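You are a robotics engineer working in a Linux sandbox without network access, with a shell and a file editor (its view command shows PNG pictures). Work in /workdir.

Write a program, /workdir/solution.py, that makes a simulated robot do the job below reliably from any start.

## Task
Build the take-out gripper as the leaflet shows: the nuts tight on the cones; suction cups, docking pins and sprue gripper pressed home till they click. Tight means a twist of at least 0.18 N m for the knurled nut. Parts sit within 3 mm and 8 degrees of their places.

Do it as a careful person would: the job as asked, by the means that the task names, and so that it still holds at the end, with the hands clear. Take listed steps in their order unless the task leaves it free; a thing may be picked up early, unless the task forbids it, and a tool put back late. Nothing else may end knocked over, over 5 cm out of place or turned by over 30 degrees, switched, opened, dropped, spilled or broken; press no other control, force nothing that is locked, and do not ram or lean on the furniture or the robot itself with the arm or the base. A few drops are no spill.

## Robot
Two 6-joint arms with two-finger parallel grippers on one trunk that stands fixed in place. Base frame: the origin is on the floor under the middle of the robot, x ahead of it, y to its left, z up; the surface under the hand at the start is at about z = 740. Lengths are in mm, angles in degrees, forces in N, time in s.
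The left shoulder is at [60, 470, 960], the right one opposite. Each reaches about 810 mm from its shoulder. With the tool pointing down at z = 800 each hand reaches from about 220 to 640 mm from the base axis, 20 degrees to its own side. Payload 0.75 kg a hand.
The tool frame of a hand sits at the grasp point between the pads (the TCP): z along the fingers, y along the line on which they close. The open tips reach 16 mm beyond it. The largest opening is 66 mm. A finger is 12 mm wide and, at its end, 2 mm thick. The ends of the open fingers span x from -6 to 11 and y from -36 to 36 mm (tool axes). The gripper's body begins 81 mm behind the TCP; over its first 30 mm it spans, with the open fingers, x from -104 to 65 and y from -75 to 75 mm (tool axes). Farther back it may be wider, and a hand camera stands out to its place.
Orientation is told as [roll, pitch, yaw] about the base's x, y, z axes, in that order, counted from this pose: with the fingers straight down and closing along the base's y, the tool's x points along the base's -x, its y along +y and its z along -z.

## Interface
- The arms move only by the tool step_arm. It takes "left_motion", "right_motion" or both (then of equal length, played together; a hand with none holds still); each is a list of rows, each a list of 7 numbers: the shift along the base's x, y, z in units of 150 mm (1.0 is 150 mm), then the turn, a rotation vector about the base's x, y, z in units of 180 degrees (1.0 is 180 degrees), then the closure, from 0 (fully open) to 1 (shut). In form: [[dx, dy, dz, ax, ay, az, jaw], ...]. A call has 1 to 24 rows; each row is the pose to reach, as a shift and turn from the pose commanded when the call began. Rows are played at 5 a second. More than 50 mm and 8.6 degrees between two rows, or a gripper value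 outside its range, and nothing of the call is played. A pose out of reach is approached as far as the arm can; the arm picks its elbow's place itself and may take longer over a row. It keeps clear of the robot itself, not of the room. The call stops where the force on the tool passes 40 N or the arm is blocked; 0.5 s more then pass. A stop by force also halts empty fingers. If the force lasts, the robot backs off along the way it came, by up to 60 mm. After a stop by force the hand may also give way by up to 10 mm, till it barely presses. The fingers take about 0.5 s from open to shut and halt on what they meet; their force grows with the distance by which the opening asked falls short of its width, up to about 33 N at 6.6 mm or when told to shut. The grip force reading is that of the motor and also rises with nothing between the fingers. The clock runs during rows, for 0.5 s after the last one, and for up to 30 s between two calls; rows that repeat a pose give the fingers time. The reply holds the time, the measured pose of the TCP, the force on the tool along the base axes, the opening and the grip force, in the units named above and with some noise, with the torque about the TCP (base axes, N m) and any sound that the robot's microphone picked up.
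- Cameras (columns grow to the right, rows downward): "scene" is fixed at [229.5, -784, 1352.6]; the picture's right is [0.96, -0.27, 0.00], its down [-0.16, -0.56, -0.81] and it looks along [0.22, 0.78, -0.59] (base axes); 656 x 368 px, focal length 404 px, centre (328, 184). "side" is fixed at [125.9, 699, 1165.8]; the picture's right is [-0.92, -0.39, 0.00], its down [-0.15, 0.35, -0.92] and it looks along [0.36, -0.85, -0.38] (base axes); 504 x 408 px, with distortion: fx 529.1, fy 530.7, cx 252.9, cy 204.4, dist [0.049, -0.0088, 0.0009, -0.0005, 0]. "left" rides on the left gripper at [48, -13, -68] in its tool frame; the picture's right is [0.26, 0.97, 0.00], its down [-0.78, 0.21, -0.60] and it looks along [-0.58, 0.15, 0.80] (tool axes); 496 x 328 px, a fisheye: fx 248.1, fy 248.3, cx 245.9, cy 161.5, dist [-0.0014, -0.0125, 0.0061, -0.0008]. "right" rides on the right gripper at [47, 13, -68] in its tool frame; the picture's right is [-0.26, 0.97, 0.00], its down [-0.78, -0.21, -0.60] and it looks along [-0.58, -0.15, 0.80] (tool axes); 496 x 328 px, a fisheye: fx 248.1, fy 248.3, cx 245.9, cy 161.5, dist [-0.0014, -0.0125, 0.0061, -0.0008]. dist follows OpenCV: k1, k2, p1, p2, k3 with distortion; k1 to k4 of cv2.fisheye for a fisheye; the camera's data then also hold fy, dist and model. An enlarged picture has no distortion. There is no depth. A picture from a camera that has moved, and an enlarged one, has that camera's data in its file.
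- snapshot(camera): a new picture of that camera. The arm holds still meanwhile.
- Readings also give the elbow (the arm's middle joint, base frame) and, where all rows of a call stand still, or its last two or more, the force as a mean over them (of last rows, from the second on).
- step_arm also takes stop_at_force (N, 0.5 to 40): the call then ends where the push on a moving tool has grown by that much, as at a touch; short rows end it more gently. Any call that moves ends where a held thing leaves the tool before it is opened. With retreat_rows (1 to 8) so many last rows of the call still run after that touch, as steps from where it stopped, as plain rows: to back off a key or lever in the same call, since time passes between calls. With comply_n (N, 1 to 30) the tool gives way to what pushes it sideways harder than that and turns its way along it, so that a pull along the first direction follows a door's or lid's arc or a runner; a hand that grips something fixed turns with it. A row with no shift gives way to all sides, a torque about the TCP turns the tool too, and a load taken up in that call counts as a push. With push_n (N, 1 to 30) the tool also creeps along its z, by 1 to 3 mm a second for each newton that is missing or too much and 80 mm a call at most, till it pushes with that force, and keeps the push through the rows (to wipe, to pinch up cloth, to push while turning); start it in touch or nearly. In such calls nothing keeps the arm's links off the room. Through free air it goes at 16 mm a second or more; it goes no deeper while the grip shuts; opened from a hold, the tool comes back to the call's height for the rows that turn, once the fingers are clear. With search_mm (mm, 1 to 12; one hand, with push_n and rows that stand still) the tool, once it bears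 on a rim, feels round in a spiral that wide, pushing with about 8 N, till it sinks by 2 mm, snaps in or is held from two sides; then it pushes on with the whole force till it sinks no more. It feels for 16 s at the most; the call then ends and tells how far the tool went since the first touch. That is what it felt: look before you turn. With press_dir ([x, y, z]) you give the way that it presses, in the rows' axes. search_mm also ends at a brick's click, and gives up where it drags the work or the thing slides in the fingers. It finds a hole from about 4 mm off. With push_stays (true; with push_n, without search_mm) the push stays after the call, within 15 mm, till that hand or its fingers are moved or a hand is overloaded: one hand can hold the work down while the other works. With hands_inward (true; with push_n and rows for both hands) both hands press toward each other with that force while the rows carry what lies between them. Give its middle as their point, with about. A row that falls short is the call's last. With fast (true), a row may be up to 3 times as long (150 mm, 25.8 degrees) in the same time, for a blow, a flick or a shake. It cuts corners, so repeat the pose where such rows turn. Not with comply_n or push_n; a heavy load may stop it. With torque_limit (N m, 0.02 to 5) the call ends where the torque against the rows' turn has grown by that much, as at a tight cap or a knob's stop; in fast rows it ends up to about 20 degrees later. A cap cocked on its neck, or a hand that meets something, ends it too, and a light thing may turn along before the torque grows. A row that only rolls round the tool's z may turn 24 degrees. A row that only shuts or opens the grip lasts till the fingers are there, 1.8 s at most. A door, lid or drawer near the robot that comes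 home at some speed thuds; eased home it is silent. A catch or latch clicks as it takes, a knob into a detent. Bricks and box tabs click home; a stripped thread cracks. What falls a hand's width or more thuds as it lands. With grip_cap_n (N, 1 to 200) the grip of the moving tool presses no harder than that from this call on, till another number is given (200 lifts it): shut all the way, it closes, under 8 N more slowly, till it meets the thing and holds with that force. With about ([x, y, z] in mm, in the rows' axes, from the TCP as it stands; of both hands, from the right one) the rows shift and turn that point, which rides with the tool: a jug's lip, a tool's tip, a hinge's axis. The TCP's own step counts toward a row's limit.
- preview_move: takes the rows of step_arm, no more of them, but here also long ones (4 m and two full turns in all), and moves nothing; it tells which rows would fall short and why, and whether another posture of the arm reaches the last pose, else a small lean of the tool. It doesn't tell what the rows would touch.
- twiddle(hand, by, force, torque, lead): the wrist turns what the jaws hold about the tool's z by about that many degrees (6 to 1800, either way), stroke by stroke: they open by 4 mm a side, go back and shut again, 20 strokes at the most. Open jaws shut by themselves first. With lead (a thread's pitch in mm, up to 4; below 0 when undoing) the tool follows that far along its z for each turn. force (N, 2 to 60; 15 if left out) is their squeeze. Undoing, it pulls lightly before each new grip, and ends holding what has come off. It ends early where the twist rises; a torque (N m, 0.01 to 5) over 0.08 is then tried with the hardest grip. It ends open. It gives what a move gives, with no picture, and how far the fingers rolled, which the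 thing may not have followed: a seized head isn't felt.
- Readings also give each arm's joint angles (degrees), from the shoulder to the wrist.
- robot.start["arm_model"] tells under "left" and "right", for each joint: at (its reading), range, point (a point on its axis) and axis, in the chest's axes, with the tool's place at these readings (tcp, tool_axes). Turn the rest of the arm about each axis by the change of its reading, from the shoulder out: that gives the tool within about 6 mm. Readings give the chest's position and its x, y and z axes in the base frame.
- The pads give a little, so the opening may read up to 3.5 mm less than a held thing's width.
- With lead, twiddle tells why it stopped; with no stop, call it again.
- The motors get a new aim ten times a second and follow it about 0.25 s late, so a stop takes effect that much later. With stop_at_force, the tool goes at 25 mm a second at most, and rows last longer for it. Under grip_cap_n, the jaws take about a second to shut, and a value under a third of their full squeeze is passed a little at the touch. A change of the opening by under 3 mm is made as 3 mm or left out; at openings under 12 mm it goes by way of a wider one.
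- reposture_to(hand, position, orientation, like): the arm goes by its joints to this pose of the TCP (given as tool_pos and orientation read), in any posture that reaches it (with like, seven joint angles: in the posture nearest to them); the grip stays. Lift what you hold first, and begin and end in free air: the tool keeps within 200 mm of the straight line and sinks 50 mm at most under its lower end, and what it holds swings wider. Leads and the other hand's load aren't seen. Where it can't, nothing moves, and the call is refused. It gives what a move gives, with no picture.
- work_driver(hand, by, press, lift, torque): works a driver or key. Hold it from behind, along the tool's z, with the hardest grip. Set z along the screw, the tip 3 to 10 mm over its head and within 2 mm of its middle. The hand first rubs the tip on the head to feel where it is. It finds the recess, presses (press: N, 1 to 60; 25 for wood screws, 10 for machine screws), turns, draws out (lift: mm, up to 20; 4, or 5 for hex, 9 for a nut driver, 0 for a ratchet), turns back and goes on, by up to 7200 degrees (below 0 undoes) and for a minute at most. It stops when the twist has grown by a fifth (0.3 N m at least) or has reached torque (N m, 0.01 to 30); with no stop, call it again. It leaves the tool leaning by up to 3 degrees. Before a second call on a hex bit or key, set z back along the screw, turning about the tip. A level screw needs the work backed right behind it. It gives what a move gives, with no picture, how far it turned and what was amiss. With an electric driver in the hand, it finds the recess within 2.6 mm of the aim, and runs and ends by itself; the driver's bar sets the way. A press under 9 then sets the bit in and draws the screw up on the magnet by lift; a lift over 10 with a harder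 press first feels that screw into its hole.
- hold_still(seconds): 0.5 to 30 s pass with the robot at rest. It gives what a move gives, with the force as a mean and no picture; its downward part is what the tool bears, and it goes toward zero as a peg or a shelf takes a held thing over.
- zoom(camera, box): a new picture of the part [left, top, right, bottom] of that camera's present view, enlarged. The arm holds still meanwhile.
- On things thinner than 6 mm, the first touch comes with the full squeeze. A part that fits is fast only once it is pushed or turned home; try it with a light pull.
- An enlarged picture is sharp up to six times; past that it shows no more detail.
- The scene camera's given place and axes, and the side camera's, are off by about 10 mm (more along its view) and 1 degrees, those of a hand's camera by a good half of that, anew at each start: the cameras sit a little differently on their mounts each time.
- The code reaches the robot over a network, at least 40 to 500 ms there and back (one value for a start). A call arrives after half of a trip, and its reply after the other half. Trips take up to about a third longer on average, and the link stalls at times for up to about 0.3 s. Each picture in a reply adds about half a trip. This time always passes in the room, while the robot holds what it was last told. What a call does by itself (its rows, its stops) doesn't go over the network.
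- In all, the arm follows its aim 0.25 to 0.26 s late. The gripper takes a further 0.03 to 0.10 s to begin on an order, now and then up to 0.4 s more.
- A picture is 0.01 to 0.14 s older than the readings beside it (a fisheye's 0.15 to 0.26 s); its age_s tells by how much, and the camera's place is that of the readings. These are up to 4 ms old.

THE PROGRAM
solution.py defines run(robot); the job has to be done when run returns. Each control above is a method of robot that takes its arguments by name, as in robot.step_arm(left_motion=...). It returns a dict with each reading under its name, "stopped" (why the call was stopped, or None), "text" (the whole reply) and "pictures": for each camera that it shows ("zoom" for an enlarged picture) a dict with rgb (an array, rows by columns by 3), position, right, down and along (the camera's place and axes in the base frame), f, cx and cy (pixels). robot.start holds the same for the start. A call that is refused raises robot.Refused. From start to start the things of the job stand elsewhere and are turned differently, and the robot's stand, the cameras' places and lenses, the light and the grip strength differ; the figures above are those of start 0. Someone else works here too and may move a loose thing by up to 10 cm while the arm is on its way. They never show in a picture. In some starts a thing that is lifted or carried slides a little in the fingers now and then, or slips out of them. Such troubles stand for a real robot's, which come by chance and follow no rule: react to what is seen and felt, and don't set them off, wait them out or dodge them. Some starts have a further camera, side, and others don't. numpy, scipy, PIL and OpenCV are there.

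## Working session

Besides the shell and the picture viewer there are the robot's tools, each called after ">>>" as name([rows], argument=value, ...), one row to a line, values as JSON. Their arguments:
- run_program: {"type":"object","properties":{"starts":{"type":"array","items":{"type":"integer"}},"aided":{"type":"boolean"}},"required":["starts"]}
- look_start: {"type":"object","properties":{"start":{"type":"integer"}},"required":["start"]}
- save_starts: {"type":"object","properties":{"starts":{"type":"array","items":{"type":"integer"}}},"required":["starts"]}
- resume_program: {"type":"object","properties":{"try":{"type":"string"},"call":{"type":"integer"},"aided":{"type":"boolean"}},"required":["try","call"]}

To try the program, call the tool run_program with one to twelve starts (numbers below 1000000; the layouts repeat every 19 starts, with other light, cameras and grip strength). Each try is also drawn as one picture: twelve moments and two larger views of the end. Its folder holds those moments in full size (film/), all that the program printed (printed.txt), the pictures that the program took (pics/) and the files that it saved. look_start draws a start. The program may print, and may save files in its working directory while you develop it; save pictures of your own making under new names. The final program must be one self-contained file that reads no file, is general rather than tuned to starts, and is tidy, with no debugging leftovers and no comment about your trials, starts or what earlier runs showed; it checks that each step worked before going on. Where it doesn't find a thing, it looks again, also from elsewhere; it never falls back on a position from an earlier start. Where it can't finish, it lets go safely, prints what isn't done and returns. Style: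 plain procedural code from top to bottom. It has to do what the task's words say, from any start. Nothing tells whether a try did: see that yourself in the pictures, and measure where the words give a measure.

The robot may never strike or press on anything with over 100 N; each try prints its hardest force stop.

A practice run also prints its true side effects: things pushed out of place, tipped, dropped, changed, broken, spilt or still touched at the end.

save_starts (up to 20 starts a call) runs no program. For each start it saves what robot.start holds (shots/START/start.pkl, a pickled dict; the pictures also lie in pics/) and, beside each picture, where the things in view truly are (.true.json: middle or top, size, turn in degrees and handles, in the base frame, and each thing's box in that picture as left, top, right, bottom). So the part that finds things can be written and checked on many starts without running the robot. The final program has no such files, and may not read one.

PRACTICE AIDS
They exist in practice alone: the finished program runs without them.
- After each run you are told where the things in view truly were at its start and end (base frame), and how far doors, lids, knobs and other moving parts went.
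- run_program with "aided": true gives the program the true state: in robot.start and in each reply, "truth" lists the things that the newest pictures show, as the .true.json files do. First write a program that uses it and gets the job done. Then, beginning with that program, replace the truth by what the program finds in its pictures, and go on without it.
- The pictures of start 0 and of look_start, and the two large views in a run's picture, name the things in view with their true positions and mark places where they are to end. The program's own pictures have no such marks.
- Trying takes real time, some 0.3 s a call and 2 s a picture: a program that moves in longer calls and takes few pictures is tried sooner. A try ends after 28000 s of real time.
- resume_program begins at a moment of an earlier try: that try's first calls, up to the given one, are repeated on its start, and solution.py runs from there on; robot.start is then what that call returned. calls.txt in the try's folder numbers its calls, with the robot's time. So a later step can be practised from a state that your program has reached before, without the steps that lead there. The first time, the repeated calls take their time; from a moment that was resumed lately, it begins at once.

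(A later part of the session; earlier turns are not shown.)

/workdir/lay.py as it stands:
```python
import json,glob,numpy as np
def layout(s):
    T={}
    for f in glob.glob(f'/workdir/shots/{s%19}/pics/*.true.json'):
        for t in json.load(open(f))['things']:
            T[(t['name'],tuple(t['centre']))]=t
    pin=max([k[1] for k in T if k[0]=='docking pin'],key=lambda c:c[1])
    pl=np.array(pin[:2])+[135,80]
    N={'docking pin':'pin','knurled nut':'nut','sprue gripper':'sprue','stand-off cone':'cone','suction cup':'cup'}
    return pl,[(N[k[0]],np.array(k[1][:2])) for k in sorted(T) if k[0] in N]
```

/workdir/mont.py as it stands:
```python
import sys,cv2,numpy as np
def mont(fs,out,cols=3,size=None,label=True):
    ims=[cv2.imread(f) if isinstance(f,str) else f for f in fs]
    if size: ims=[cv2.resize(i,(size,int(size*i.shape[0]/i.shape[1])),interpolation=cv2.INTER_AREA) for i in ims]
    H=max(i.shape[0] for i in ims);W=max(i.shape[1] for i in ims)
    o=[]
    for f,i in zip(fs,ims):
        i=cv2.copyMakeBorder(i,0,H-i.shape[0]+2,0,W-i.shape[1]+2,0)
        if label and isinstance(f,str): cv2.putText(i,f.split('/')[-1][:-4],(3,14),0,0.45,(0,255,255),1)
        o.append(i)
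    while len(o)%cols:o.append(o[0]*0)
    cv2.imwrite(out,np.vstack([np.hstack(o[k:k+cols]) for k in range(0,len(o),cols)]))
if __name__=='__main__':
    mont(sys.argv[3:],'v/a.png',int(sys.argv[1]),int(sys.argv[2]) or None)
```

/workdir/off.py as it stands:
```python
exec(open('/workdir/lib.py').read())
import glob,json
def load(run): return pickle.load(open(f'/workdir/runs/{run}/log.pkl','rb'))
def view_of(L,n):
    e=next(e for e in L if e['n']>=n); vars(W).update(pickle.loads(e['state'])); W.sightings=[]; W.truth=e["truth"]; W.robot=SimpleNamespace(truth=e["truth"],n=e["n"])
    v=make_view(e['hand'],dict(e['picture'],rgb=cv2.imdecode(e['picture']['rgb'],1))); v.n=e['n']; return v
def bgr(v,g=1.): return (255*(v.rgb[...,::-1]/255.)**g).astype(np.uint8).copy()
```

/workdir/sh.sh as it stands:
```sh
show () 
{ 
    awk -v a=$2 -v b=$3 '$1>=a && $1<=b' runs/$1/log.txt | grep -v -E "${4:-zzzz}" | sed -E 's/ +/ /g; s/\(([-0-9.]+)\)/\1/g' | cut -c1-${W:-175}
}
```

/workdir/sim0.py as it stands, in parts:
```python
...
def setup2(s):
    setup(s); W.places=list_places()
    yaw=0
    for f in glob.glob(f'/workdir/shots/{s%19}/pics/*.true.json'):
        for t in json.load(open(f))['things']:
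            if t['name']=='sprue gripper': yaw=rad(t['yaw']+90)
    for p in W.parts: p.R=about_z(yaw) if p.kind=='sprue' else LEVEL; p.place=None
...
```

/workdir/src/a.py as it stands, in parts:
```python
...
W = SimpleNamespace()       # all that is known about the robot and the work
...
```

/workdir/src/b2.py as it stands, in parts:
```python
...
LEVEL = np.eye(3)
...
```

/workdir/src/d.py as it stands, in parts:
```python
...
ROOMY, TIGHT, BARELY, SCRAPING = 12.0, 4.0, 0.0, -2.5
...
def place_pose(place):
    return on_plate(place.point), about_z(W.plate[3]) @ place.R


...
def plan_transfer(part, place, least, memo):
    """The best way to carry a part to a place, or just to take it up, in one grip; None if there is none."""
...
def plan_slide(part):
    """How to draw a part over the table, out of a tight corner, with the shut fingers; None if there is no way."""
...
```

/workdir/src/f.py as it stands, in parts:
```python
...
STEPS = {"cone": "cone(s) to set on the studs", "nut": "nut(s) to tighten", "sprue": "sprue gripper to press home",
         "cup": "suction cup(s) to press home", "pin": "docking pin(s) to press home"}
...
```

```bash
cd /workdir; . ./sh.sh; W=200; ls runs | tail -15; show 023_start131 690 800 'creep|steer'; cat lib.py | head -40
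```

```text
022_start112
022_start95
022_start97
023_start114
023_start115
023_start117
023_start118
023_start119
023_start120
023_start122
023_start123
023_start126
023_start130
023_start131
023_start132
 690 1110 stroke 299 err [-0.3 -0.3 -2.8] F [-3.8 -4.6 -0.7] Tz 0.1 gap 25.0
 690 1110 grip 28.2 166.97586545551894
 692 1112 in place nut (([0.1, 0.2, 1.9]), 0.88, 58, 0.72) ('TRUE', [447.0, -54.0, 821.0], 24.0, 0)
 698 1125 stroke 299 err [ 0.6 2.1 -1.8] F [-1.1 -1.3 -2.4] Tz 0.09 gap 25.0
 698 1125 grip 28.0 167.46472708283537
 700 1126 in place nut (([0.2, 0.5, 1.1]), 0.88, 58, 0.7) ('TRUE', [447.0, -54.0, 820.0], 96.0, 0)
 706 1134 !! [] stopped in row 10 (right hand): the torque grew by the amount asked; the commanded pose is now the measured one
 706 1138 stroke 299 err [-0.9 1.5 -3.2] F [-2.6 -4.7 0.4] Tz -0.19 gap 25.0
 706 1138 grip 27.6 37.652422292037244
 708 1139 in place nut (([ 0.3, -0.4, -0.2]), 0.79, 52, 0.71) ('TRUE', [447.0, -54.0, 819.0], -59.0, 0)
 714 1147 stroke 18 err [-1.4 1.4 -2.3] F [-4.1 -3. 2.2] Tz 0.12 gap 25.3
 714 1147 grip 28.1 -115.81978136459708
 721 1155 stroke 18 err [-0.8 1.5 -1.6] F [3.5 2.9 4.8] Tz 0.48 gap 25.0
 721 1155 grip 27.9 -104.71484087038515
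 728 1163 stroke 18 err [ 2.7 -1. -0.8] F [3.7 2. 6. ] Tz 0.3 gap 25.8
 728 1163 grip 28.1 -92.37989146881267
 729 1164 twists [0.03, 0.39, 0.21] 0.09
 730 1164 in place nut (([ 0.2, -0.2, 0.3]), 0.88, 58, 0.67) ('TRUE', [447.0, -54.0, 819.0], -63.0, 0)
 731 1167 CHECKPOINT nut
 731 1167 plan sprue [381.6 117.9 740. ] [-0. -0. 1.] [ 0. 0. -12.] left score -11.5 shift None z [ 0. -0.1 -1. ] (([ 0., 0., -12.]), ([0., 0., 1.]))
 736 1185 inspect sprue [380.1 118.5 740. ] (([ 0., -0., 0.]), 0.81, 1.6, 0.95, 0.73, 0.0) ('TRUE', [385.0, 121.0, 780.0], 115.0, 0)
 736 1185 jaws -4.0 None
 739 1195 inspect sprue [380.1 118.5 740. ] (([0. , 0.3, 0. ]), 0.67, 1.6, 1.0, 0.51, 0.0) ('TRUE', [385.0, 121.0, 780.0], 115.0, 0)
 739 1195 jaws 25.0 [239.3 238.7]
 749 1217 down err [-0.9 0.6 -2.3] F [-1.2 0.9 2.2] Tz -0.02 gap 33.0
 750 1219 shut err [-0.4 0.7 -2.9] F [0.5 0.1 1.7] Tz 0.03 gap 20.8
 753 1222 inhand sprue [10.8 0. 34.2] (([-0.2, 0.2, -1. ]), ([ 0.2, -0. , -0.1]), 0.94, 85) None
 753 1222 jaws -14.500000000000002 None False ('TRUE', [385.0, 121.0, 831.0], 114.0, 1)
 755 1226 plate 63 91 [-0. 0.2 -0.1] [-0.1 0. 0.1]
 755 1226 inhand sprue [10.7 0.2 33.2] (([-0.3, 0.1, 0.3]), ([-0.1, -0.6, 0.1]), 0.91, 86) None
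 755 1226 jaws -15.5 [224. 453.4] False ('TRUE', [408.0, -9.0, 845.0], 91.0, 1)
 758 1230 aimed [-0.3 -0.5 12.4]
 760 1232 entering 11.7 err [ 0.9 -0.9 11.7] [0.1, -0.3, 0.3] 1.5
 761 1235 entering 11.4 err [-1.4 0.6 11.5] [-2.1, 3.4, 0.2] 2.5
 762 1238 entering 11.1 err [ 0.6 -1.2 11.1] [0.8, -1.1, 0.1] 3.5
 763 1241 entering 10.2 err [-0.2 1.2 10.2] [-3.3, 3.8, -0.3] 4.5
 764 1243 entering 9.9 err [ 1.6 -1.5 10. ] [0.5, -1.3, -0.5] 0
 765 1243 shot side
 769 1247 plate 77 123 [-0.2 0.3 -0.8] [-0.2 0.1 0.1]
 769 1247 inhand sprue [10.4 0.2 33.5] (([-0.5, 0. , 0.6]), ([-0.1, -1.1, 0. ]), 0.88, 95) None
 769 1247 jaws 1.0 [223.3 454.1] False ('TRUE', [407.0, -10.0, 855.0], 106.0, 1)
 774 1253 aimed [-0. 0.2 2.8]
 779 1258 entering -4.1 err [-0.7 -1.2 -4.4] [0.6, -1.8, 1.5] 1.5
 785 1264 sunk -11.2 err [ 0.2 -1.4 -11.6] [-4.1, 3.9, 8.0]
 786 1265 push 4 -11.5 [-0.3 1.4] err None F [ 0.6 -0.6 12.3] Tz 0.01 gap 20.8
 787 1265 !! ['heard: snap'] None
 787 1266 push 8 -12.7 [-0.1 0.5] err None F [ 0.1 -0.6 15.7] Tz 0.07 gap 20.8
 792 1272 in place sprue (([ 0.1, -0.5, -0.7]), 0.92, 99, 0.71) ('TRUE', [405.0, -10.0, 818.0], 104.0, 0)
 792 1272 confirm 1.0 0.7
 792 1272 CHECKPOINT sprue
 792 1272 plan cup [512.2 -70.9 740. ] [-0. -0. 1.] [ 42. -43.5 46. ] right score -1.9 shift None z [ 0.1 0. -1. ] (([ 42. , -43.5, 46. ]), ([0., 0., 1.]))
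 796 1288 inspect cup [511.5 -70. 740. ] (([-0., 0., 0.]), 0.8, 2.1, 0.92, 0.93, 0.0) ('TRUE', [517.0, -68.0, 754.0], -107.0, 4)
import sys,os;sys.path.insert(0,'/workdir')
for _p in ('a','b','b2','c','d','e','f','dev'):
    _f=f'/workdir/src/{_p}.py'
    if os.path.exists(_f): exec(compile(open(_f).read(),_f,'exec'))
from lay import layout
from mont import mont
```

```bash
cd /workdir; cat mont.py; cat > t5.py <<'E'
from off import *
L=load('023_start131')
ims=[]
for n in (736,739,753,755,769,792):
    v=view_of(L,n); ims.append(bgr(v)); print(v.n, v.rgb.shape)
mont(ims,3)
E
python3 t5.py
```

```text
import sys,cv2,numpy as np
def mont(fs,out,cols=3,size=None,label=True):
    ims=[cv2.imread(f) if isinstance(f,str) else f for f in fs]
    if size: ims=[cv2.resize(i,(size,int(size*i.shape[0]/i.shape[1])),interpolation=cv2.INTER_AREA) for i in ims]
    H=max(i.shape[0] for i in ims);W=max(i.shape[1] for i in ims)
    o=[]
    for f,i in zip(fs,ims):
        i=cv2.copyMakeBorder(i,0,H-i.shape[0]+2,0,W-i.shape[1]+2,0)
        if label and isinstance(f,str): cv2.putText(i,f.split('/')[-1][:-4],(3,14),0,0.45,(0,255,255),1)
        o.append(i)
    while len(o)%cols:o.append(o[0]*0)
    cv2.imwrite(out,np.vstack([np.hstack(o[k:k+cols]) for k in range(0,len(o),cols)]))
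if __name__=='__main__':
    mont(sys.argv[3:],'v/a.png',int(sys.argv[1]),int(sys.argv[2]) or None)
736 (496, 496, 3)
739 (496, 496, 3)
753 (496, 496, 3)
755 (496, 496, 3)
769 (496, 496, 3)
792 (496, 496, 3)Traceback (most recent call last):
  File "/workdir/t5.py", line 6, in <module>
    mont(ims,3)
    ~~~~^^^^^^^
  File "/workdir/mont.py", line 12, in mont
    cv2.imwrite(out,np.vstack([np.hstack(o[k:k+cols]) for k in range(0,len(o),cols)]))
    ~~~~~~~~~~~^^^^^^^^^^^^^^^^^^^^^^^^^^^^^^^^^^^^^^^^^^^^^^^^^^^^^^^^^^^^^^^^^^^^^^^
cv2.error: OpenCV(4.12.0) :-1: error: (-5:Bad argument) in function 'imwrite'
> Overload resolution failed:
>  - Expected 'filename' to be a str or path-like object
>  - Expected 'filename' to be a str or path-like object
```

```bash
cd /workdir; sed -i "s/mont(ims,3)/mont(ims,'v\/a.png',3)/" t5.py; python3 t5.py
```

```text
736 (496, 496, 3)
739 (496, 496, 3)
753 (496, 496, 3)
755 (496, 496, 3)
769 (496, 496, 3)
792 (496, 496, 3)
```

View /workdir/v/a.png

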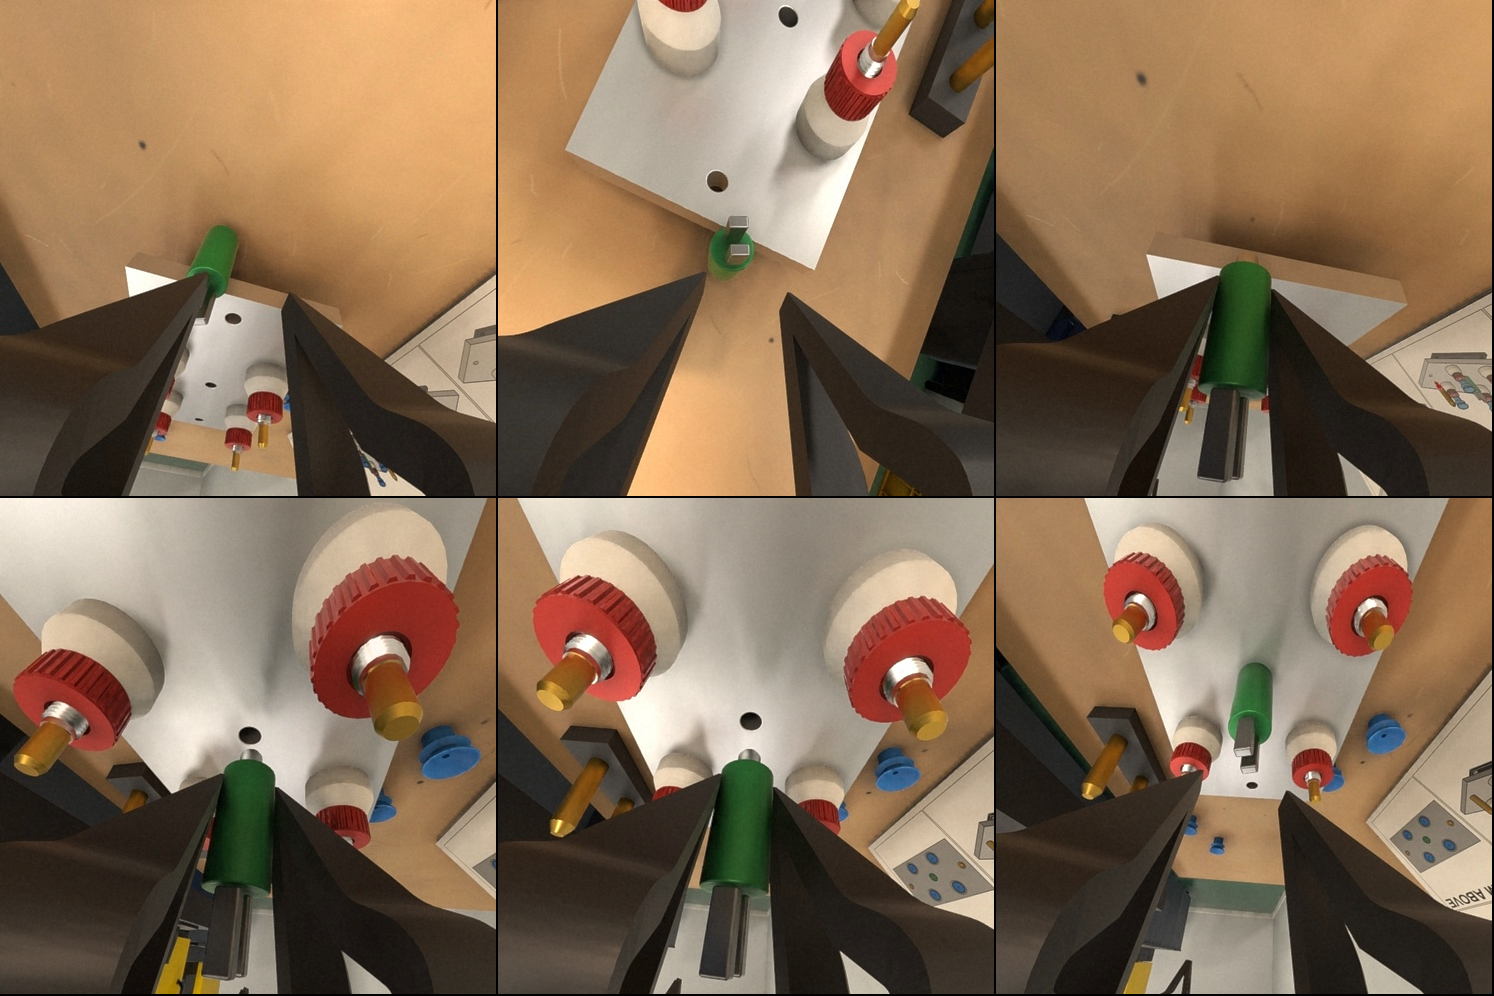

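```bash
cd /workdir; for d in runs/02[0-3]_*; do echo -n "$(basename $d): "; grep -E "jaws|in place sprue" $d/log.txt | sed -E 's/ +/ /g' | awk '{ if ($3=="jaws") { printf "%s%s%s", substr($4,1,5), ($5=="None"?"?":"!"), ""; if ($0 ~ /TRUE/) {printf "h%s ", ($0 ~ / True /?"E":"")} else printf "t " } else {printf "=> %s ", $(NF-1)} }'; echo; done
```

```text
020_start100: 
020_start102: 
020_start104: -18.0!t 2.0!h -1.0!h => -90.0, 
020_start105: 
020_start106: 
020_start107: 
020_start108: 
020_start109: 
020_start110: 
020_start112: 
020_start95: 
020_start97: 
021_start16: 
022_start100: 20.0!t -2.0?h -1.0!h 0.499!h -0.49!h -0.49!h => 90.0, 
022_start102: -77.0!t 0.499!hE -1.0!hE 0.0!hE 37.5?t 44.00?t 46.0!t -1.0!hE 0.499!hE => 89.0, 
022_start105: -70.4!t -1.50!h -1.50!h => 93.0, 
022_start106: 79.0!t -1.0!hE 0.0!hE -2.5!hE => 89.0, 
022_start107: 
022_start108: 0.499?t 0.499!t 1.000!h 0.0!h => 90.0, 
022_start109: 82.5!t 2.0!h -0.49!h 0.499!h => 88.0, 
022_start110: -9.49!t -0.49!hE 0.0!hE 0.499!hE 13.0!t -6.99!h 0.0!h => -90.0, 
022_start111: 49.5!t 0.0!hE -0.49!hE 0.0!hE => 90.0, 
022_start112: 24.5?t 25.5!t -0.49!hE 1.500!hE => 90.0, 
022_start95: -43.0!t 1.000!h -0.49!h 1.000!h => 89.0, 
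022_start97: 35.50!t 31.5!t 1.500!hE 1.0!hE => -93.0, 
023_start114: 
023_start115: -31.5!t -31.5!t 3.000!h -1.50!h => -89.0, 
023_start117: 14.0!t 0.499!h 1.500!h => 87.0, 
023_start118: -8.5!t 0.0!h 4.000!h -5.00!h 0.0!h => -87.0, 
023_start119: 20.0!t -2.0!h 3.5!h -0.49!h 0.499!h => -93.0, 
023_start120: 11.5?t 12.00!t -1.50!h 3.5!h => -92.0, 
023_start122: -57.5!t 0.0?h -38.5?h => -88.0, 
023_start123: 
023_start126: -39.5!t -1.0!h -0.49!h => -89.0, 
023_start130: 52.0!t -3.00!h 3.000!h => 85.0, 
023_start131: -4.0?t 25.0!t -14.5?h -15.5!h 1.0!h => 104.0, 
023_start132: 83.50!t -4.0!h 0.0!h => -88.0, grep: runs/021_start16/log.txt: No such file or directory
```

```bash
cd /workdir; . ./sh.sh; W=190; show 023_start130 880 1420 'creep|steer|plate|shot|entering|aimed' | head -120
```

```text
 885 1568 !! [] stopped in row 2 (right hand): the torque grew by the amount asked; the commanded pose is now the measured one
 885 1569 stroke 90 err [ 5. -5.2 -0.4] F [-8. -6. 0.2] Tz -0.29 gap 26.0
 885 1569 grip 32.8 -65.96516342164519
 887 1570 in place nut (([-0.1, -0.1, 0.5]), 0.68, 45, 0.57) ('TRUE', [547.0, -4.0, 819.0], -35.0, 0)
 893 1577 stroke 18 err [-0.8 -1.7 0.5] F [ 8.3 6.5 -3.9] Tz 0.31 gap 24.8
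 893 1577 grip 33.3 -53.49346332299653
 898 1584 stroke 18 err [0. 1.2 1.6] F [ 6.6 5.7 -1. ] Tz 0.34 gap 25.8
 898 1584 grip 33.1 -34.71424270014164
 903 1590 stroke 18 err [0.3 1.4 1.3] F [ 7.1 6.8 -2. ] Tz 0.13 gap 25.8
 903 1590 grip 32.7 -7.777708180578643
 904 1592 twists [0.25, 0.28, 0.07] 0.06
 905 1592 in place nut (([0.4, 0.4, 0.1]), 0.76, 50, 0.77) ('TRUE', [547.0, -4.0, 819.0], -36.0, 0)
 906 1595 CHECKPOINT nut
 906 1595 plan sprue [ 595.6 -221.8 740. ] [-0. 0. 1.] [ 0. 0. -12.] right score -2.6 shift None z [ 0.4 0.4 -0.8] (([ 0., 0., -12.]), ([0., 0., 1.]))
 910 1604 inspect sprue [ 595.6 -221.8 740. ] None ('TRUE', [595.0, -219.0, 780.0], 139.0, 0)
 912 1608 inspect sprue [ 594.5 -221.1 740. ] (([ 0., -0., 0.]), 0.75, 1.6, 1.0, 0.5, 0.0) ('TRUE', [595.0, -219.0, 780.0], 139.0, 0)
 912 1608 jaws 52.0 [221.4 249.5]
 921 1625 down err [-2.6 -0.2 -2. ] F [-4.9 -2.5 2.6] Tz -0.02 gap 33.8
 922 1626 shut err [-2.1 -0.1 -2. ] F [-4.9 -2. 4.2] Tz 0.03 gap 20.8
 925 1629 inhand sprue [19.4 0. 32.1] (([-0.8, -1.8, 2. ]), ([ 0.9, 0.5, -0.6]), 0.86, 77) None
 925 1629 jaws -3.0000000000000004 [257.1 423.6] False ('TRUE', [594.0, -219.0, 827.0], 140.0, 2)
 928 1637 inhand sprue [18.6 -1.8 34.1] (([ 0.2, 0.1, -0.2]), ([-0.1, 0.2, 0.1]), 0.8, 76) None
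 928 1637 jaws 3.0000000000000004 [256.3 422.7] False ('TRUE', [503.0, 42.0, 853.0], 90.0, 2)
 951 1660 sunk -11.9 err [ 1.1 0.5 -12. ] [0.3, -1.1, 8.5]
 952 1662 push 4 -12.0 [-0.8 -0.4] err None F [ 2.3 1.5 11.9] Tz -0.05 gap 20.8
 953 1662 !! ['heard: snap'] None
 953 1663 push 8 -12.4 [-1. -0.4] err None F [ 5.9 4. 13.5] Tz -0.04 gap 20.8
 958 1670 in place sprue (([ 0.9, 0.5, -1.2]), 0.83, 90, 0.75) ('TRUE', [505.0, 40.0, 818.0], 85.0, 0)
 958 1670 confirm 1.0 0.73
 958 1670 CHECKPOINT sprue
 958 1670 plan cup [604.4 4.8 740. ] [-0. 0. 1.] [42. 43.5 46. ] right score -5.8 shift [ 25.9 -96.6 0. ] z [ 0.3 0.7 -0.6] False
 962 1697 inspect cup [604.4 4.8 740. ] (([ 0.1, -1.5, 0. ]), 0.45, 1.7, 0.84, 0.83, 0.0) ('TRUE', [604.0, 7.0, 753.0], 49.0, 0)
 966 1714 inspect cup [604.4 4.3 740. ] (([-0., -0., 0.]), 0.91, 1.2, 1.0, 0.88, 0.0) ('TRUE', [604.0, 7.0, 753.0], 49.0, 0)
 975 1742 over bore err [ 0.4 -0.4 7.4] F [-1.2 0.7 2.1] Tz -0.08 gap 0.0
 978 1745 in bore err [ 2.7 -1.8 1.7] F [-2.4 -0.8 4.4] Tz 0.03 gap 0.0
 980 1746 pressing err [ 2.8 -1.6 2.9] F [-2.7 -1.8 7.4] Tz -0.17 gap 0.0
 981 1751 slid err [-0.4 -2.5 -1.6] F [ 7.4 4.8 -4.4] Tz -0.07 gap 0.0
 984 1754 plan cup [630.2 -95. 740. ] [-0. -0. 1.] [42. 43.5 46. ] right score -4.8 shift None z [ 0.4 0.6 -0.7] (([42. , 43.5, 46. ]), ([0., 0., 1.]))
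 988 1767 TROUBLE a cup was not where it had been seen
 989 1769 search right [630.2 -95. 740. ] [('cup', 1)]
 992 1777 new cup [603.9 2.9 753. ] [-0. -0. 1.] 0.84 ('TRUE', [604.0, 7.0, 753.0], 49.0, 0)
 992 1777 new cup [ 507.5 -208.1 752.3] [-0.4 -0.9 0.3] 0.8 ('TRUE', [508.0, -204.0, 752.0], -17.0, 73)
 992 1777 plan cup [603.9 2.9 740. ] [-0. -0. 1.] [42. 43.5 46. ] right score -4.8 shift [ 25.9 -96.6 0. ] z [ 0.3 0.7 -0.6] False
 994 1798 inspect cup [603.7 3.9 740. ] (([-0., -0., 0.]), 0.74, 1.5, 1.0, 0.7, 0.0) ('TRUE', [604.0, 7.0, 753.0], 49.0, 0)
1001 1812 over bore err [ 0.8 -0.1 6.4] F [-5.2 -3.9 2.5] Tz 0.08 gap 0.0
1003 1814 in bore err [2.3 0. 5.3] F [-0.7 -1.7 4.6] Tz 0.08 gap 0.0
1005 1815 pressing err [ 2.3 -0.7 3.4] F [-4.4 -2.5 6.3] Tz 0.01 gap 0.0
1006 1820 slid err [-1.4 -1.9 -1.9] F [ 8. 3.1 -3.3] Tz -0.03 gap 0.0
1009 1823 plan cup [628.4 -94.9 740. ] [-0. -0. 1.] [42. 43.5 46. ] right score -4.8 shift None z [ 0.4 0.6 -0.7] (([42. , 43.5, 46. ]), ([0., 0., 1.]))
1013 1838 TROUBLE a cup was not where it had been seen
1014 1841 plan cup [ 326.3 -224.4 740. ] [-0. 0. 1.] [ 42. -43.5 46. ] right score -2.9 shift None z [ 0.5 -0.1 -0.8] (([ 42. , -43.5, 46. ]), ([0., 0., 1.]))
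1016 1850 inspect cup [ 324.4 -223.8 740. ] (([0., 0., 0.]), 0.84, 1.9, 1.0, 0.94, 0.01) ('TRUE', [325.0, -222.0, 753.0], -168.0, 0)
1022 1857 down err [-1.1 -0.8 0.2] F [-0.6 -2.8 2.4] Tz -0.11 gap 38.0
1023 1858 shut err [-0. 0.2 0.3] F [ 0.4 -0.6 0.8] Tz -0.06 gap 21.5
1026 1861 inhand cup [10.7 0.4 23.9] (([-2.4, -1.2, 0.5]), ([ 2.4, -2.5, 3.5]), 0.85, 70) None
1029 1867 inhand cup [ 8.4 -0.8 24.5] (([ 0.4, -0.1, -0.7]), ([-0.3, 1.5, 0.2]), 0.85, 74) None
1029 1867 TROUBLE the cup can't be brought to its place as it is held
1033 1877 inhand cup [ 8.8 -0.9 23.8] (([0.1, 0. , 0.1]), ([-0.1, 0.6, 0. ]), 0.81, 58) None
1050 1900 inhand cup [ 8.8 -0.9 23.9] (([-0.1, -0.1, 0.2]), ([ 0.8, -0.5, -0.5]), 0.75, 57) None
1069 1921 sunk 46.7 err [ 1.2 1. -9.9] [3.6, 3.2, 11.2]
1070 1922 push 4 46.8 [-1. -0.7] err None F [ 1.1 -0.5 11.8] Tz -0.04 gap 25.8
1071 1924 push 8 46.6 [-0.9 -0.5] err None F [ 2.8 1.9 15.7] Tz -0.03 gap 25.8
1072 1924 !! ['heard: snap'] None
1072 1925 push 12 46.1 [-1.1 -0.7] err None F [10.7 13. 16.5] Tz -0.03 gap 25.8
1077 1931 in place cup (([0.7, 0.2, 0.3]), 0.84, 68, 0.82) ('TRUE', [463.0, 83.0, 849.0], -95.0, 0)
1077 1931 confirm 1.0 0.81
1077 1931 plan cup [ 397. -262.6 740. ] [-0. -0. 1.] [ 42. -43.5 46. ] right score -2.7 shift None z [-0.5 0.3 -0.8] (([ 42. , -43.5, 46. ]), ([0., 0., 1.]))
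1080 1942 inspect cup [ 396.7 -264. 740. ] (([ 0., -0., 0.]), 0.85, 2.0, 1.0, 0.89, 0.0) ('TRUE', [397.0, -261.0, 753.0], 11.0, 0)
1088 1951 down err [-0.4 -0.8 -0.3] F [-0.2 -0.1 1.7] Tz -0.03 gap 37.8
1089 1952 shut err [-0.3 -0.8 -0.4] F [-0.8 0.6 1.4] Tz 0.05 gap 21.5
1092 1955 inhand cup [10.3 0. 23.4] (([-0.8, -0.9, -0.5]), ([ 2.3, -1. , 5.1]), 0.71, 56) None
1095 1964 inhand cup [ 9.5 -0.9 22.9] (([-0.5, -0.4, 1.8]), ([ 4.5, -0.5, 3.9]), 0.81, 66) None
1116 1992 sunk 46.0 err [ 0.7 -0.4 -10.2] [-4.0, -3.3, 7.2]
1117 1993 push 4 45.7 [-0.8 0.4] err None F [ 1.6 0.5 10.1] Tz 0.05 gap 26.0
1118 1994 push 8 44.1 [-0.6 0.1] err None F [ 0.1 -1.4 14.1] Tz -0.01 gap 26.0
1119 1996 push 12 44.0 [-0.6 0.1] err None F [ 0.5 -0.1 18.3] Tz -0.04 gap 26.0
1120 1997 push 16 43.9 [-0.6 0.1] err None F [ 8.6 7.4 21.4] Tz 0.0 gap 26.0
1121 1998 push 20 43.9 [-0.6 0.2] err None F [ 4.2 4.3 24.7] Tz -0.03 gap 26.0
1126 2003 in place cup (([ 0.1, -0.3, -0.7]), 0.83, 67, 0.85) ('TRUE', [547.0, -4.0, 848.0], -86.0, 0)
1126 2003 confirm 1.0 0.85
1139 2017 push 4 72.1 [-1.1 -0.5] err None F [ 4.1 3.1 12.9] Tz 0.05 gap 0.0
1140 2017 !! ['heard: snap'] None
1140 2018 push 8 72.1 [-0.8 -0.9] err None F [ 5.4 3.9 14.9] Tz -0.02 gap 0.0
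1143 2021 in place cup (([ 0.2, -0.2, 0.6]), 0.89, 65, 0.91) ('TRUE', [547.0, -4.0, 849.0], -86.0, 0)
1143 2021 confirm 1.0 0.9
1143 2021 in place cup (([ 0.2, -0.2, 0.6]), 0.89, 65, 0.91) ('TRUE', [547.0, -4.0, 849.0], -86.0, 0)
1143 2021 plan cup [ 517.5 -181.8 740. ] [-0. 0. 1.] [-42. -43.5 46. ] right score -4.7 shift None z [ 0.1 0.2 -1. ] (([-42. , -43.5, 46. ]), ([0., 0., 1.]))
1146 2029 TROUBLE a cup was not where it had been seen
1147 2031 search right [ 517.5 -181.8 740. ] [('cup', 1)]
1150 2038 search left [505.6 37.8 789.4] [('cup', 1)]
1154 2050 new cup [604.4 4.6 753. ] [-0. -0. 1.] 1.0 ('TRUE', [604.0, 7.0, 753.0], 49.0, 0)
1154 2050 plan cup [604.4 4.6 740. ] [-0. -0. 1.] [-42. -43.5 46. ] right score -5.0 shift [ 25.9 -96.6 0. ] z [ 0.3 0.7 -0.6] False
1158 2075 inspect cup [604.4 4.6 740. ] (([-0.7, -0.4, 0. ]), 0.49, 1.9, 0.76, 0.69, 0.0) ('TRUE', [604.0, 7.0, 753.0], 49.0, 0)
1167 2097 over bore err [ 0.8 -0.2 5.4] F [ 0. -0.9 2.7] Tz 0.0 gap 0.0
1169 2099 in bore err [ 2.2 -0.6 5.4] F [4. 1. 6.] Tz 0.36 gap 0.0
1171 2100 pressing err [ 0.8 -1.7 3.1] F [-3.9 -3. 7.4] Tz -0.04 gap 0.0
1172 2104 slid err [-3.4 -3.6 -5.9] F [ 7.1 4.5 -4.6] Tz -0.05 gap 0.0
1175 2107 plan cup [626.3 -96.4 740. ] [-0. -0. 1.] [-42. -43.5 46. ] right score -3.3 shift None z [ 0.3 0.5 -0.8] (([-42. , -43.5, 46. ]), ([0., 0., 1.]))
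1179 2119 new cup [615.2 -13.9 752.3] [-0.5 -0.8 0.3] 0.88 ('TRUE', [610.0, -9.0, 752.0], 22.0, 73)
1179 2119 TROUBLE a cup was not where it had been seen
1180 2122 plan cup [621.3 -3.1 748.5] [-0.5 -0.8 0.3] [-42. -43.5 46. ] right score 3.3 shift [ 20.7 -77.3 0. ] z [ 0.3 0.7 -0.6] False
1183 2136 inspect cup [621.3 -3.1 748.5] None ('TRUE', [610.0, -9.0, 752.0], 22.0, 73)
1186 2144 inspect cup [621.3 -3.1 748.5] None ('TRUE', [610.0, -9.0, 752.0], 22.0, 73)
1189 2152 inspect cup [621.3 -3.1 748.5] (([-4.4, 7.4, 0. ]), 0.38, 1.1, 1.0, 0.68, 0.15) ('TRUE', [610.0, -9.0, 752.0], 22.0, 73)
1189 2152 OTHER REST [609.5 -12.5 752.3] [ 0.2 -0.9 0.3] 0.81
1192 2161 inspect cup [606.5 -0.4 748.5] (([ 0.5, -0.1, 0. ]), 0.8, 1.1, 1.0, 0.75, 0.0) ('TRUE', [610.0, -9.0, 752.0], 22.0, 73)
1199 2176 over bore err [-0.4 -0.2 4.5] F [-0.1 -1. 2. ] Tz 0.06 gap 0.0
1200 2176 in bore err [-0.4 -0.6 0.7] F [-2.3 -2.3 1.7] Tz 0.08 gap 0.0
1202 2178 pressing err [ 0. -2.3 -0.8] F [-5.5 -3.1 4.7] Tz -0.07 gap 0.0
1203 2181 slid err [-1.2 -6.2 -4.1] F [ 7.8 5. -4. ] Tz -0.02 gap 0.0
1206 2184 plan cup [626.6 -84.4 748.5] [ 0.2 -0.9 0.3] [-42. -43.5 46. ] right score 11.1 shift [ -7.8 -29. 0. ] z [ 0.5 0.3 -0.8] False
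1210 2201 new cup [616.5 -41.9 753. ] [ 0. 0. -1.] 0.72 ('TRUE', [617.0, -39.0, 753.0], -12.0, 180)
1210 2201 TROUBLE a cup was not where it had been seen
1211 2204 plan cup [616.5 -41.9 766. ] [ 0. 0. -1.] [-42. -43.5 46. ] right score 8.3 shift [ 11.6 -43.5 0. ] z [ 0.3 0.6 -0.8] False
1213 2212 inspect cup [616.5 -41.9 766. ] (([0.2, 0.4, 0. ]), 0.86, 2.0, 1.0, 0.89, 0.0) ('TRUE', [617.0, -39.0, 753.0], -12.0, 180)
1220 2226 over bore err [0.3 0.1 5.7] F [-5.4 -3.4 1. ] Tz -0.06 gap 0.0
1223 2229 in bore err [-0.2 -0.1 0.7] F [-5.9 -3.3 4.2] Tz 0.02 gap 0.0
1225 2230 pressing err [-0.1 -0. -0.2] F [-7.5 -4.5 6.8] Tz 0.02 gap 0.0
1226 2233 slid err [-0.1 -2.8 -4.7] F [ 9.2 4.9 -2. ] Tz -0.03 gap 0.0
1229 2235 plan cup [628.2 -87.9 766. ] [ 0. -0. -1.] [-42. -43.5 46. ] right score -23.7 shift None z [ 0.4 0.6 -0.7] (([-150. , 60. , -41.5]), ([0. , 1. , 0.3]))
```

```bash
cd /workdir; cat sim2.py; cat lay.py; ls *.py
```

```text
exec(open('/workdir/sim0.py').read().split("if __name__")[0])
def job(s):
    setup2(s); out=[]; t0=time.time()
    for p in W.parts: p.setbacks=0
    for kind in STEPS:
      out.append('\n    '+kind)
      while open_places(kind):
        try: m,(a,b)=plan_move(pair_up(kind))
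        except Trouble:
            a=loose_parts(kind)[0]; out.append(f'FAIL {(a.foot-W.plate[:3])[:2].round()}'); a.place=open_places(kind)[0]; a.foot,a.R=place_pose(a.place); continue
        R=m.R; rel=(a.foot-W.plate[:3])[:2].round()
        if m.shift is not None:
            out.append(f'[slide {rel} {m.hand[0]} room {m.room:.1f} by {m.shift[:2].round()}]'); a.foot=a.foot+m.shift; continue
        r=clearance(placed(hand_points(OPENING[kind]),m.p,m.R),[a],FINGER_ENDS)
        if m.place.final: a.place=m.place
        out.append(('' if m.place.final else 'relay')+f'({m.hand[0]} r{min(r,20):.0f} t{-np.degrees(np.arcsin(R[2,0])):.0f} s{m.score:.0f}'+(f' {rel})' if r<6 else ')'))
        a.foot,a.R=place_pose(m.place)
    return ' '.join([str(s),str(W.plate[:2]),'%.0fs'%(time.time()-t0)]+out)
if __name__=='__main__':
    from multiprocessing import Pool
    with Pool(2) as P:
        for l in P.map(job,[int(a) for a in sys.argv[1:]] or range(19),1): print(l)
import json,glob,numpy as np
def layout(s):
    T={}
    for f in glob.glob(f'/workdir/shots/{s%19}/pics/*.true.json'):
        for t in json.load(open(f))['things']:
            T[(t['name'],tuple(t['centre']))]=t
    pin=max([k[1] for k in T if k[0]=='docking pin'],key=lambda c:c[1])
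    pl=np.array(pin[:2])+[135,80]
    N={'docking pin':'pin','knurled nut':'nut','sprue gripper':'sprue','stand-off cone':'cone','suction cup':'cup'}
    return pl,[(N[k[0]],np.array(k[1][:2])) for k in sorted(T) if k[0] in N]
aims.py
build.py
cups.py
dot.py
ed1.py
ed10.py
ed11.py
ed12.py
ed13.py
ed2.py
ed3.py
ed4.py
ed5.py
ed5b.py
ed6.py
ed7.py
ed8.py
ed9.py
fr.py
hard.py
hard2.py
hard3.py
hist.py
ih.py
ih2.py
ih3.py
ih4.py
ih5.py
ins.py
jw.py
jw2.py
jw3.py
lay.py
lib.py
mont.py
off.py
p0.py
path.py
path2.py
rk.py
rk2.py
shp.py
sim0.py
sim1.py
sim2.py
sim3.py
sim4.py
sim5.py
sim6.py
sim7.py
sim8.py
sim9.py
solution.py
sub.py
summ.py
t1.py
t10.py
t11.py
t2.py
t3.py
t4.py
t5.py
t6.py
t7.py
t8.py
t9.py
x.py
```

```bash
cd /workdir; cat sim0.py | head -40; time python3 sim2.py 2>&1 | grep -E "^[0-9]|slide|FAIL|relay|\]\)"
```

```text
exec(open('/workdir/hard.py').read().split("def about_x")[0])
import itertools
def setup2(s):
    setup(s); W.places=list_places()
    yaw=0
    for f in glob.glob(f'/workdir/shots/{s%19}/pics/*.true.json'):
        for t in json.load(open(f))['things']:
            if t['name']=='sprue gripper': yaw=rad(t['yaw']+90)
    for p in W.parts: p.R=about_z(yaw) if p.kind=='sprue' else LEVEL; p.place=None
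if __name__=='__main__':
  for s in range(19):
    setup2(s); out=[]; t0=time.time()
    for kind in ('cone','nut','sprue','cup','pin'):
        while open_places(kind):
            parts,places,memo=loose_parts(kind),open_places(kind),{}
            M=[[plan_transfer(a,b,TIGHT,memo) for b in places] for a in parts]
            perm=max(itertools.permutations(range(len(parts))),key=lambda pm:sum(M[i][j].score if M[i][j] else -25 for i,j in enumerate(pm)))
            C=[M[i][j] for i,j in enumerate(perm) if M[i][j]]
            if C: m=max(C,key=lambda m:m.score); a,b=m.part,m.place; out.append('%s%d/%.0f'%(m.hand[0],round(np.degrees(np.arcsin(m.grip.R[2,0]))),-m.score))
            else:
                a,b=parts[0],places[perm[0]]
                pk=[h[0] for h in HANDS if any(rate_taking(h,g,a,TIGHT).max()>NEVER for g in GRIPS[kind])]; pt=[h[0] for h in HANDS if any(rate_putting(h,g,b,TIGHT).max()>NEVER for g in GRIPS[kind])]
                out.append(f"[{kind} take {''.join(pk) or '-'} put {''.join(pt) or '-'}]")
            a.place=b; a.foot,a.R=place_pose(b)
        out.append('|')
    print(s,*out,'%.0fs'%(time.time()-t0),flush=True)
0 [455. -60.] 24s 
    cone [slide [89. 39.] r room 4.4 by [ 40. -69.]] (r r12 t-33 s-4) (l r14 t15 s-1) (r r12 t0 s-0) (r r12 t0 s-1) 
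1 [405. 140.] 31s 
2 [405. 140.] 22s 
3 [505. -60.] 24s 
    cone [slide [109. 123.] l room 13.3 by [-8. 29.]] (r r7 t33 s-5) (l r20 t21 s-1) (l r16 t39 s-3) (l r16 t-39 s-4) 
4 [455. -60.] 22s 
    nut [slide [116.  64.] l room 13.0 by [15. 26.]] (l r12 t45 s-5) (l r11 t27 s-2) (r r13 t0 s-1) (l r20 t8 s-1) 
5 [455. -10.] 14s 
6 [ 355. -110.] 11s 
    cup (r r5 t0 s-4 [ -82. -118.]) (l r9 t21 s-2) (r r20 t0 s-0) (r r20 t0 s-0) 
7 [555.  90.] 85s 
    cone [slide [88. 49.] l room 0.2 by [26. 97.]] (l r20 t27 s-2) (l r13 t-39 s-4) (l r12 t0 s-0) (l r13 t21 s-2) 
    sprue relay(r r11 t39 s-13) (l r20 t39 s-10) 
    cup (r r20 t33 s-3) (r r9 t-43 s-13) relay(r r15 t27 s-3) (l r19 t0 s-1) relay(r r20 t33 s-5) (l r20 t21 s-2) 
8 [ 455. -110.] 25s 
    cone [slide [92. 71.] r room 7.4 by [ 30. -52.]] (r r10 t-15 s-4) (l r13 t21 s-2) (l r16 t39 s-3) (l r13 t45 s-10) 
    sprue (r r5 t21 s-6 [-82.   8.]) 
9 [505. -60.] 26s 
    nut [slide [ 92. -49.] r room 2.5 by [ 30. -52.]] (r r10 t-15 s-4) (l r16 t39 s-3) (l r20 t21 s-2) (l r16 t39 s-3) 
10 [355. -10.] 40s 
    nut [slide [-151.  -26.] r room 5.6 by [43. 12.]] (r r9 t-15 s-3) (l r14 t0 s-1) (r r11 t-8 s-1) (l r15 t0 s-0) 
11 [505. -10.] 21s 
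    cone (l r20 t8 s-1) (l r19 t27 s-2) (l r20 t27 s-2) relay(l r20 t0 s-2) (r r20 t21 s-2) 
    nut [slide [103.  45.] l room 0.5 by [21. 77.]] (l r11 t33 s-4) (r r16 t8 s-1) (l r20 t8 s-1) (r r20 t21 s-2) 
12 [405. -60.] 18s 
    nut [slide [-177. -146.] r room 5.4 by [  -0. -125.]] (r r16 t-27 s-2) (r r11 t0 s-0) (l r16 t0 s-1) (l r20 t15 s-1) 
13 [ 455. -110.] 8s 
14 [455.  40.] 14s 
    cone [slide [128. -60.] r room 13.7 by [ 15. -26.]] (r r10 t39 s-4) (l r14 t15 s-1) (l r11 t8 s-1) (l r20 t0 s-0) 
15 [555. -10.] 39s 
    cone (l r13 t39 s-3) (l r20 t15 s-2) (l r15 t-39 s-4) relay(l r11 t0 s-6) (r r10 t-45 s-6) 
    cup (r r6 t44 s-13 [  70. -133.]) (r r9 t15 s-2) (r r20 t33 s-3) (r r20 t33 s-3) 
16 [505.  40.] 23s 
    cup [slide [ 99. -33.] r room 0.3 by [ 40. -69.]] (r r7 t-45 s-9) (r r20 t15 s-1) (r r13 t33 s-3) (r r18 t39 s-3) 
17 [405. -10.] 31s 
    nut [slide [107.   0.] l room 12.7 by [32. 32.]] (l r8 t21 s-4) (l r10 t15 s-1) (l r20 t0 s-0) (l r20 t8 s-1) 
    sprue (l r3 t21 s-11 [-20. 131.]) 
18 [505.  40.] 21s 
real	4m10.815s
user	8m9.276s
sys	0m4.968s
```

```bash
cd /workdir; cat > sim10.py <<'E'
exec(open('/workdir/sim0.py').read().split("if __name__")[0])
def best(a):
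    for least in (8,TIGHT,2,0,-2.5):
        m=plan_transfer(a,None,least,{})
        if m: return f"{least}:{m.hand[0]} s{m.score:.0f} t{-np.degrees(np.arcsin(m.R[2,0])):.0f}"
    return 'none'
def job(s):
    setup2(s); out=[]
    for p in W.parts: p.setbacks=0
    allp=list(W.parts)
    for kind in STEPS:
        if kind=='cone': continue
        before=list(STEPS)[:list(STEPS).index(kind)]
        mounted=[SimpleNamespace(kind=pl.kind,foot=place_pose(pl)[0],R=LEVEL,place=pl) for pl in W.places if pl.kind in before]
        for a in [p for p in allp if p.kind==kind]:
            W.parts=[p for p in allp if p.kind not in before]+mounted
            late=best(a)
            if not late.startswith('8'):
                W.parts=allp
                sl=plan_slide(a)
                out.append(f"\n   {kind} {(a.foot-W.plate[:3])[:2].round()} late {late} early {best(a)} slide {sl and (sl.room.round(1), sl.shift.round())}")
    return ' '.join([str(s),str(W.plate[:2])]+out)
from multiprocessing import Pool
with Pool(2) as P:
    for l in P.map(job,range(19),1): print(l)
E
time python3 sim10.py
```

```text
0 [455. -60.]
1 [405. 140.]
2 [405. 140.]
3 [505. -60.]
4 [455. -60.] 
   nut [116.  64.] late none early none slide (np.float64(13.0), array([15., 26.,  0.]))
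5 [455. -10.]
6 [ 355. -110.]
7 [555.  90.]
8 [ 455. -110.] 
   sprue [-82.   8.] late 4.0:r s-6 t21 early 4.0:r s-6 t21 slide None
9 [505. -60.] 
   nut [ 92. -49.] late none early none slide (np.float64(2.5), array([ 30., -52.,   0.]))
10 [355. -10.] 
   nut [-151.  -26.] late 0:l s-13 t15 early 0:l s-13 t15 slide (np.float64(5.7), array([43., 12.,  0.]))
11 [505. -10.] 
   nut [103.  45.] late none early none slide (np.float64(0.6), array([21., 77.,  0.]))
12 [405. -60.] 
   nut [-177. -146.] late 2:r s-7 t-15 early 2:r s-7 t-15 slide (np.float64(5.4), array([  -0., -125.,    0.]))
13 [ 455. -110.]
14 [455.  40.]
15 [555. -10.]
16 [505.  40.] 
   cup [ 99. -33.] late none early none slide (np.float64(0.3), array([ 40., -69.,   0.]))
17 [405. -10.] 
   nut [107.   0.] late 2:r s-12 t39 early 2:r s-12 t39 slide (np.float64(12.7), array([32., 32.,  0.])) 
   sprue [-20. 131.] late 2:l s-11 t21 early 2:l s-11 t21 slide None
18 [505.  40.]
real	1m11.522s
user	2m12.443s
sys	0m4.897s
```

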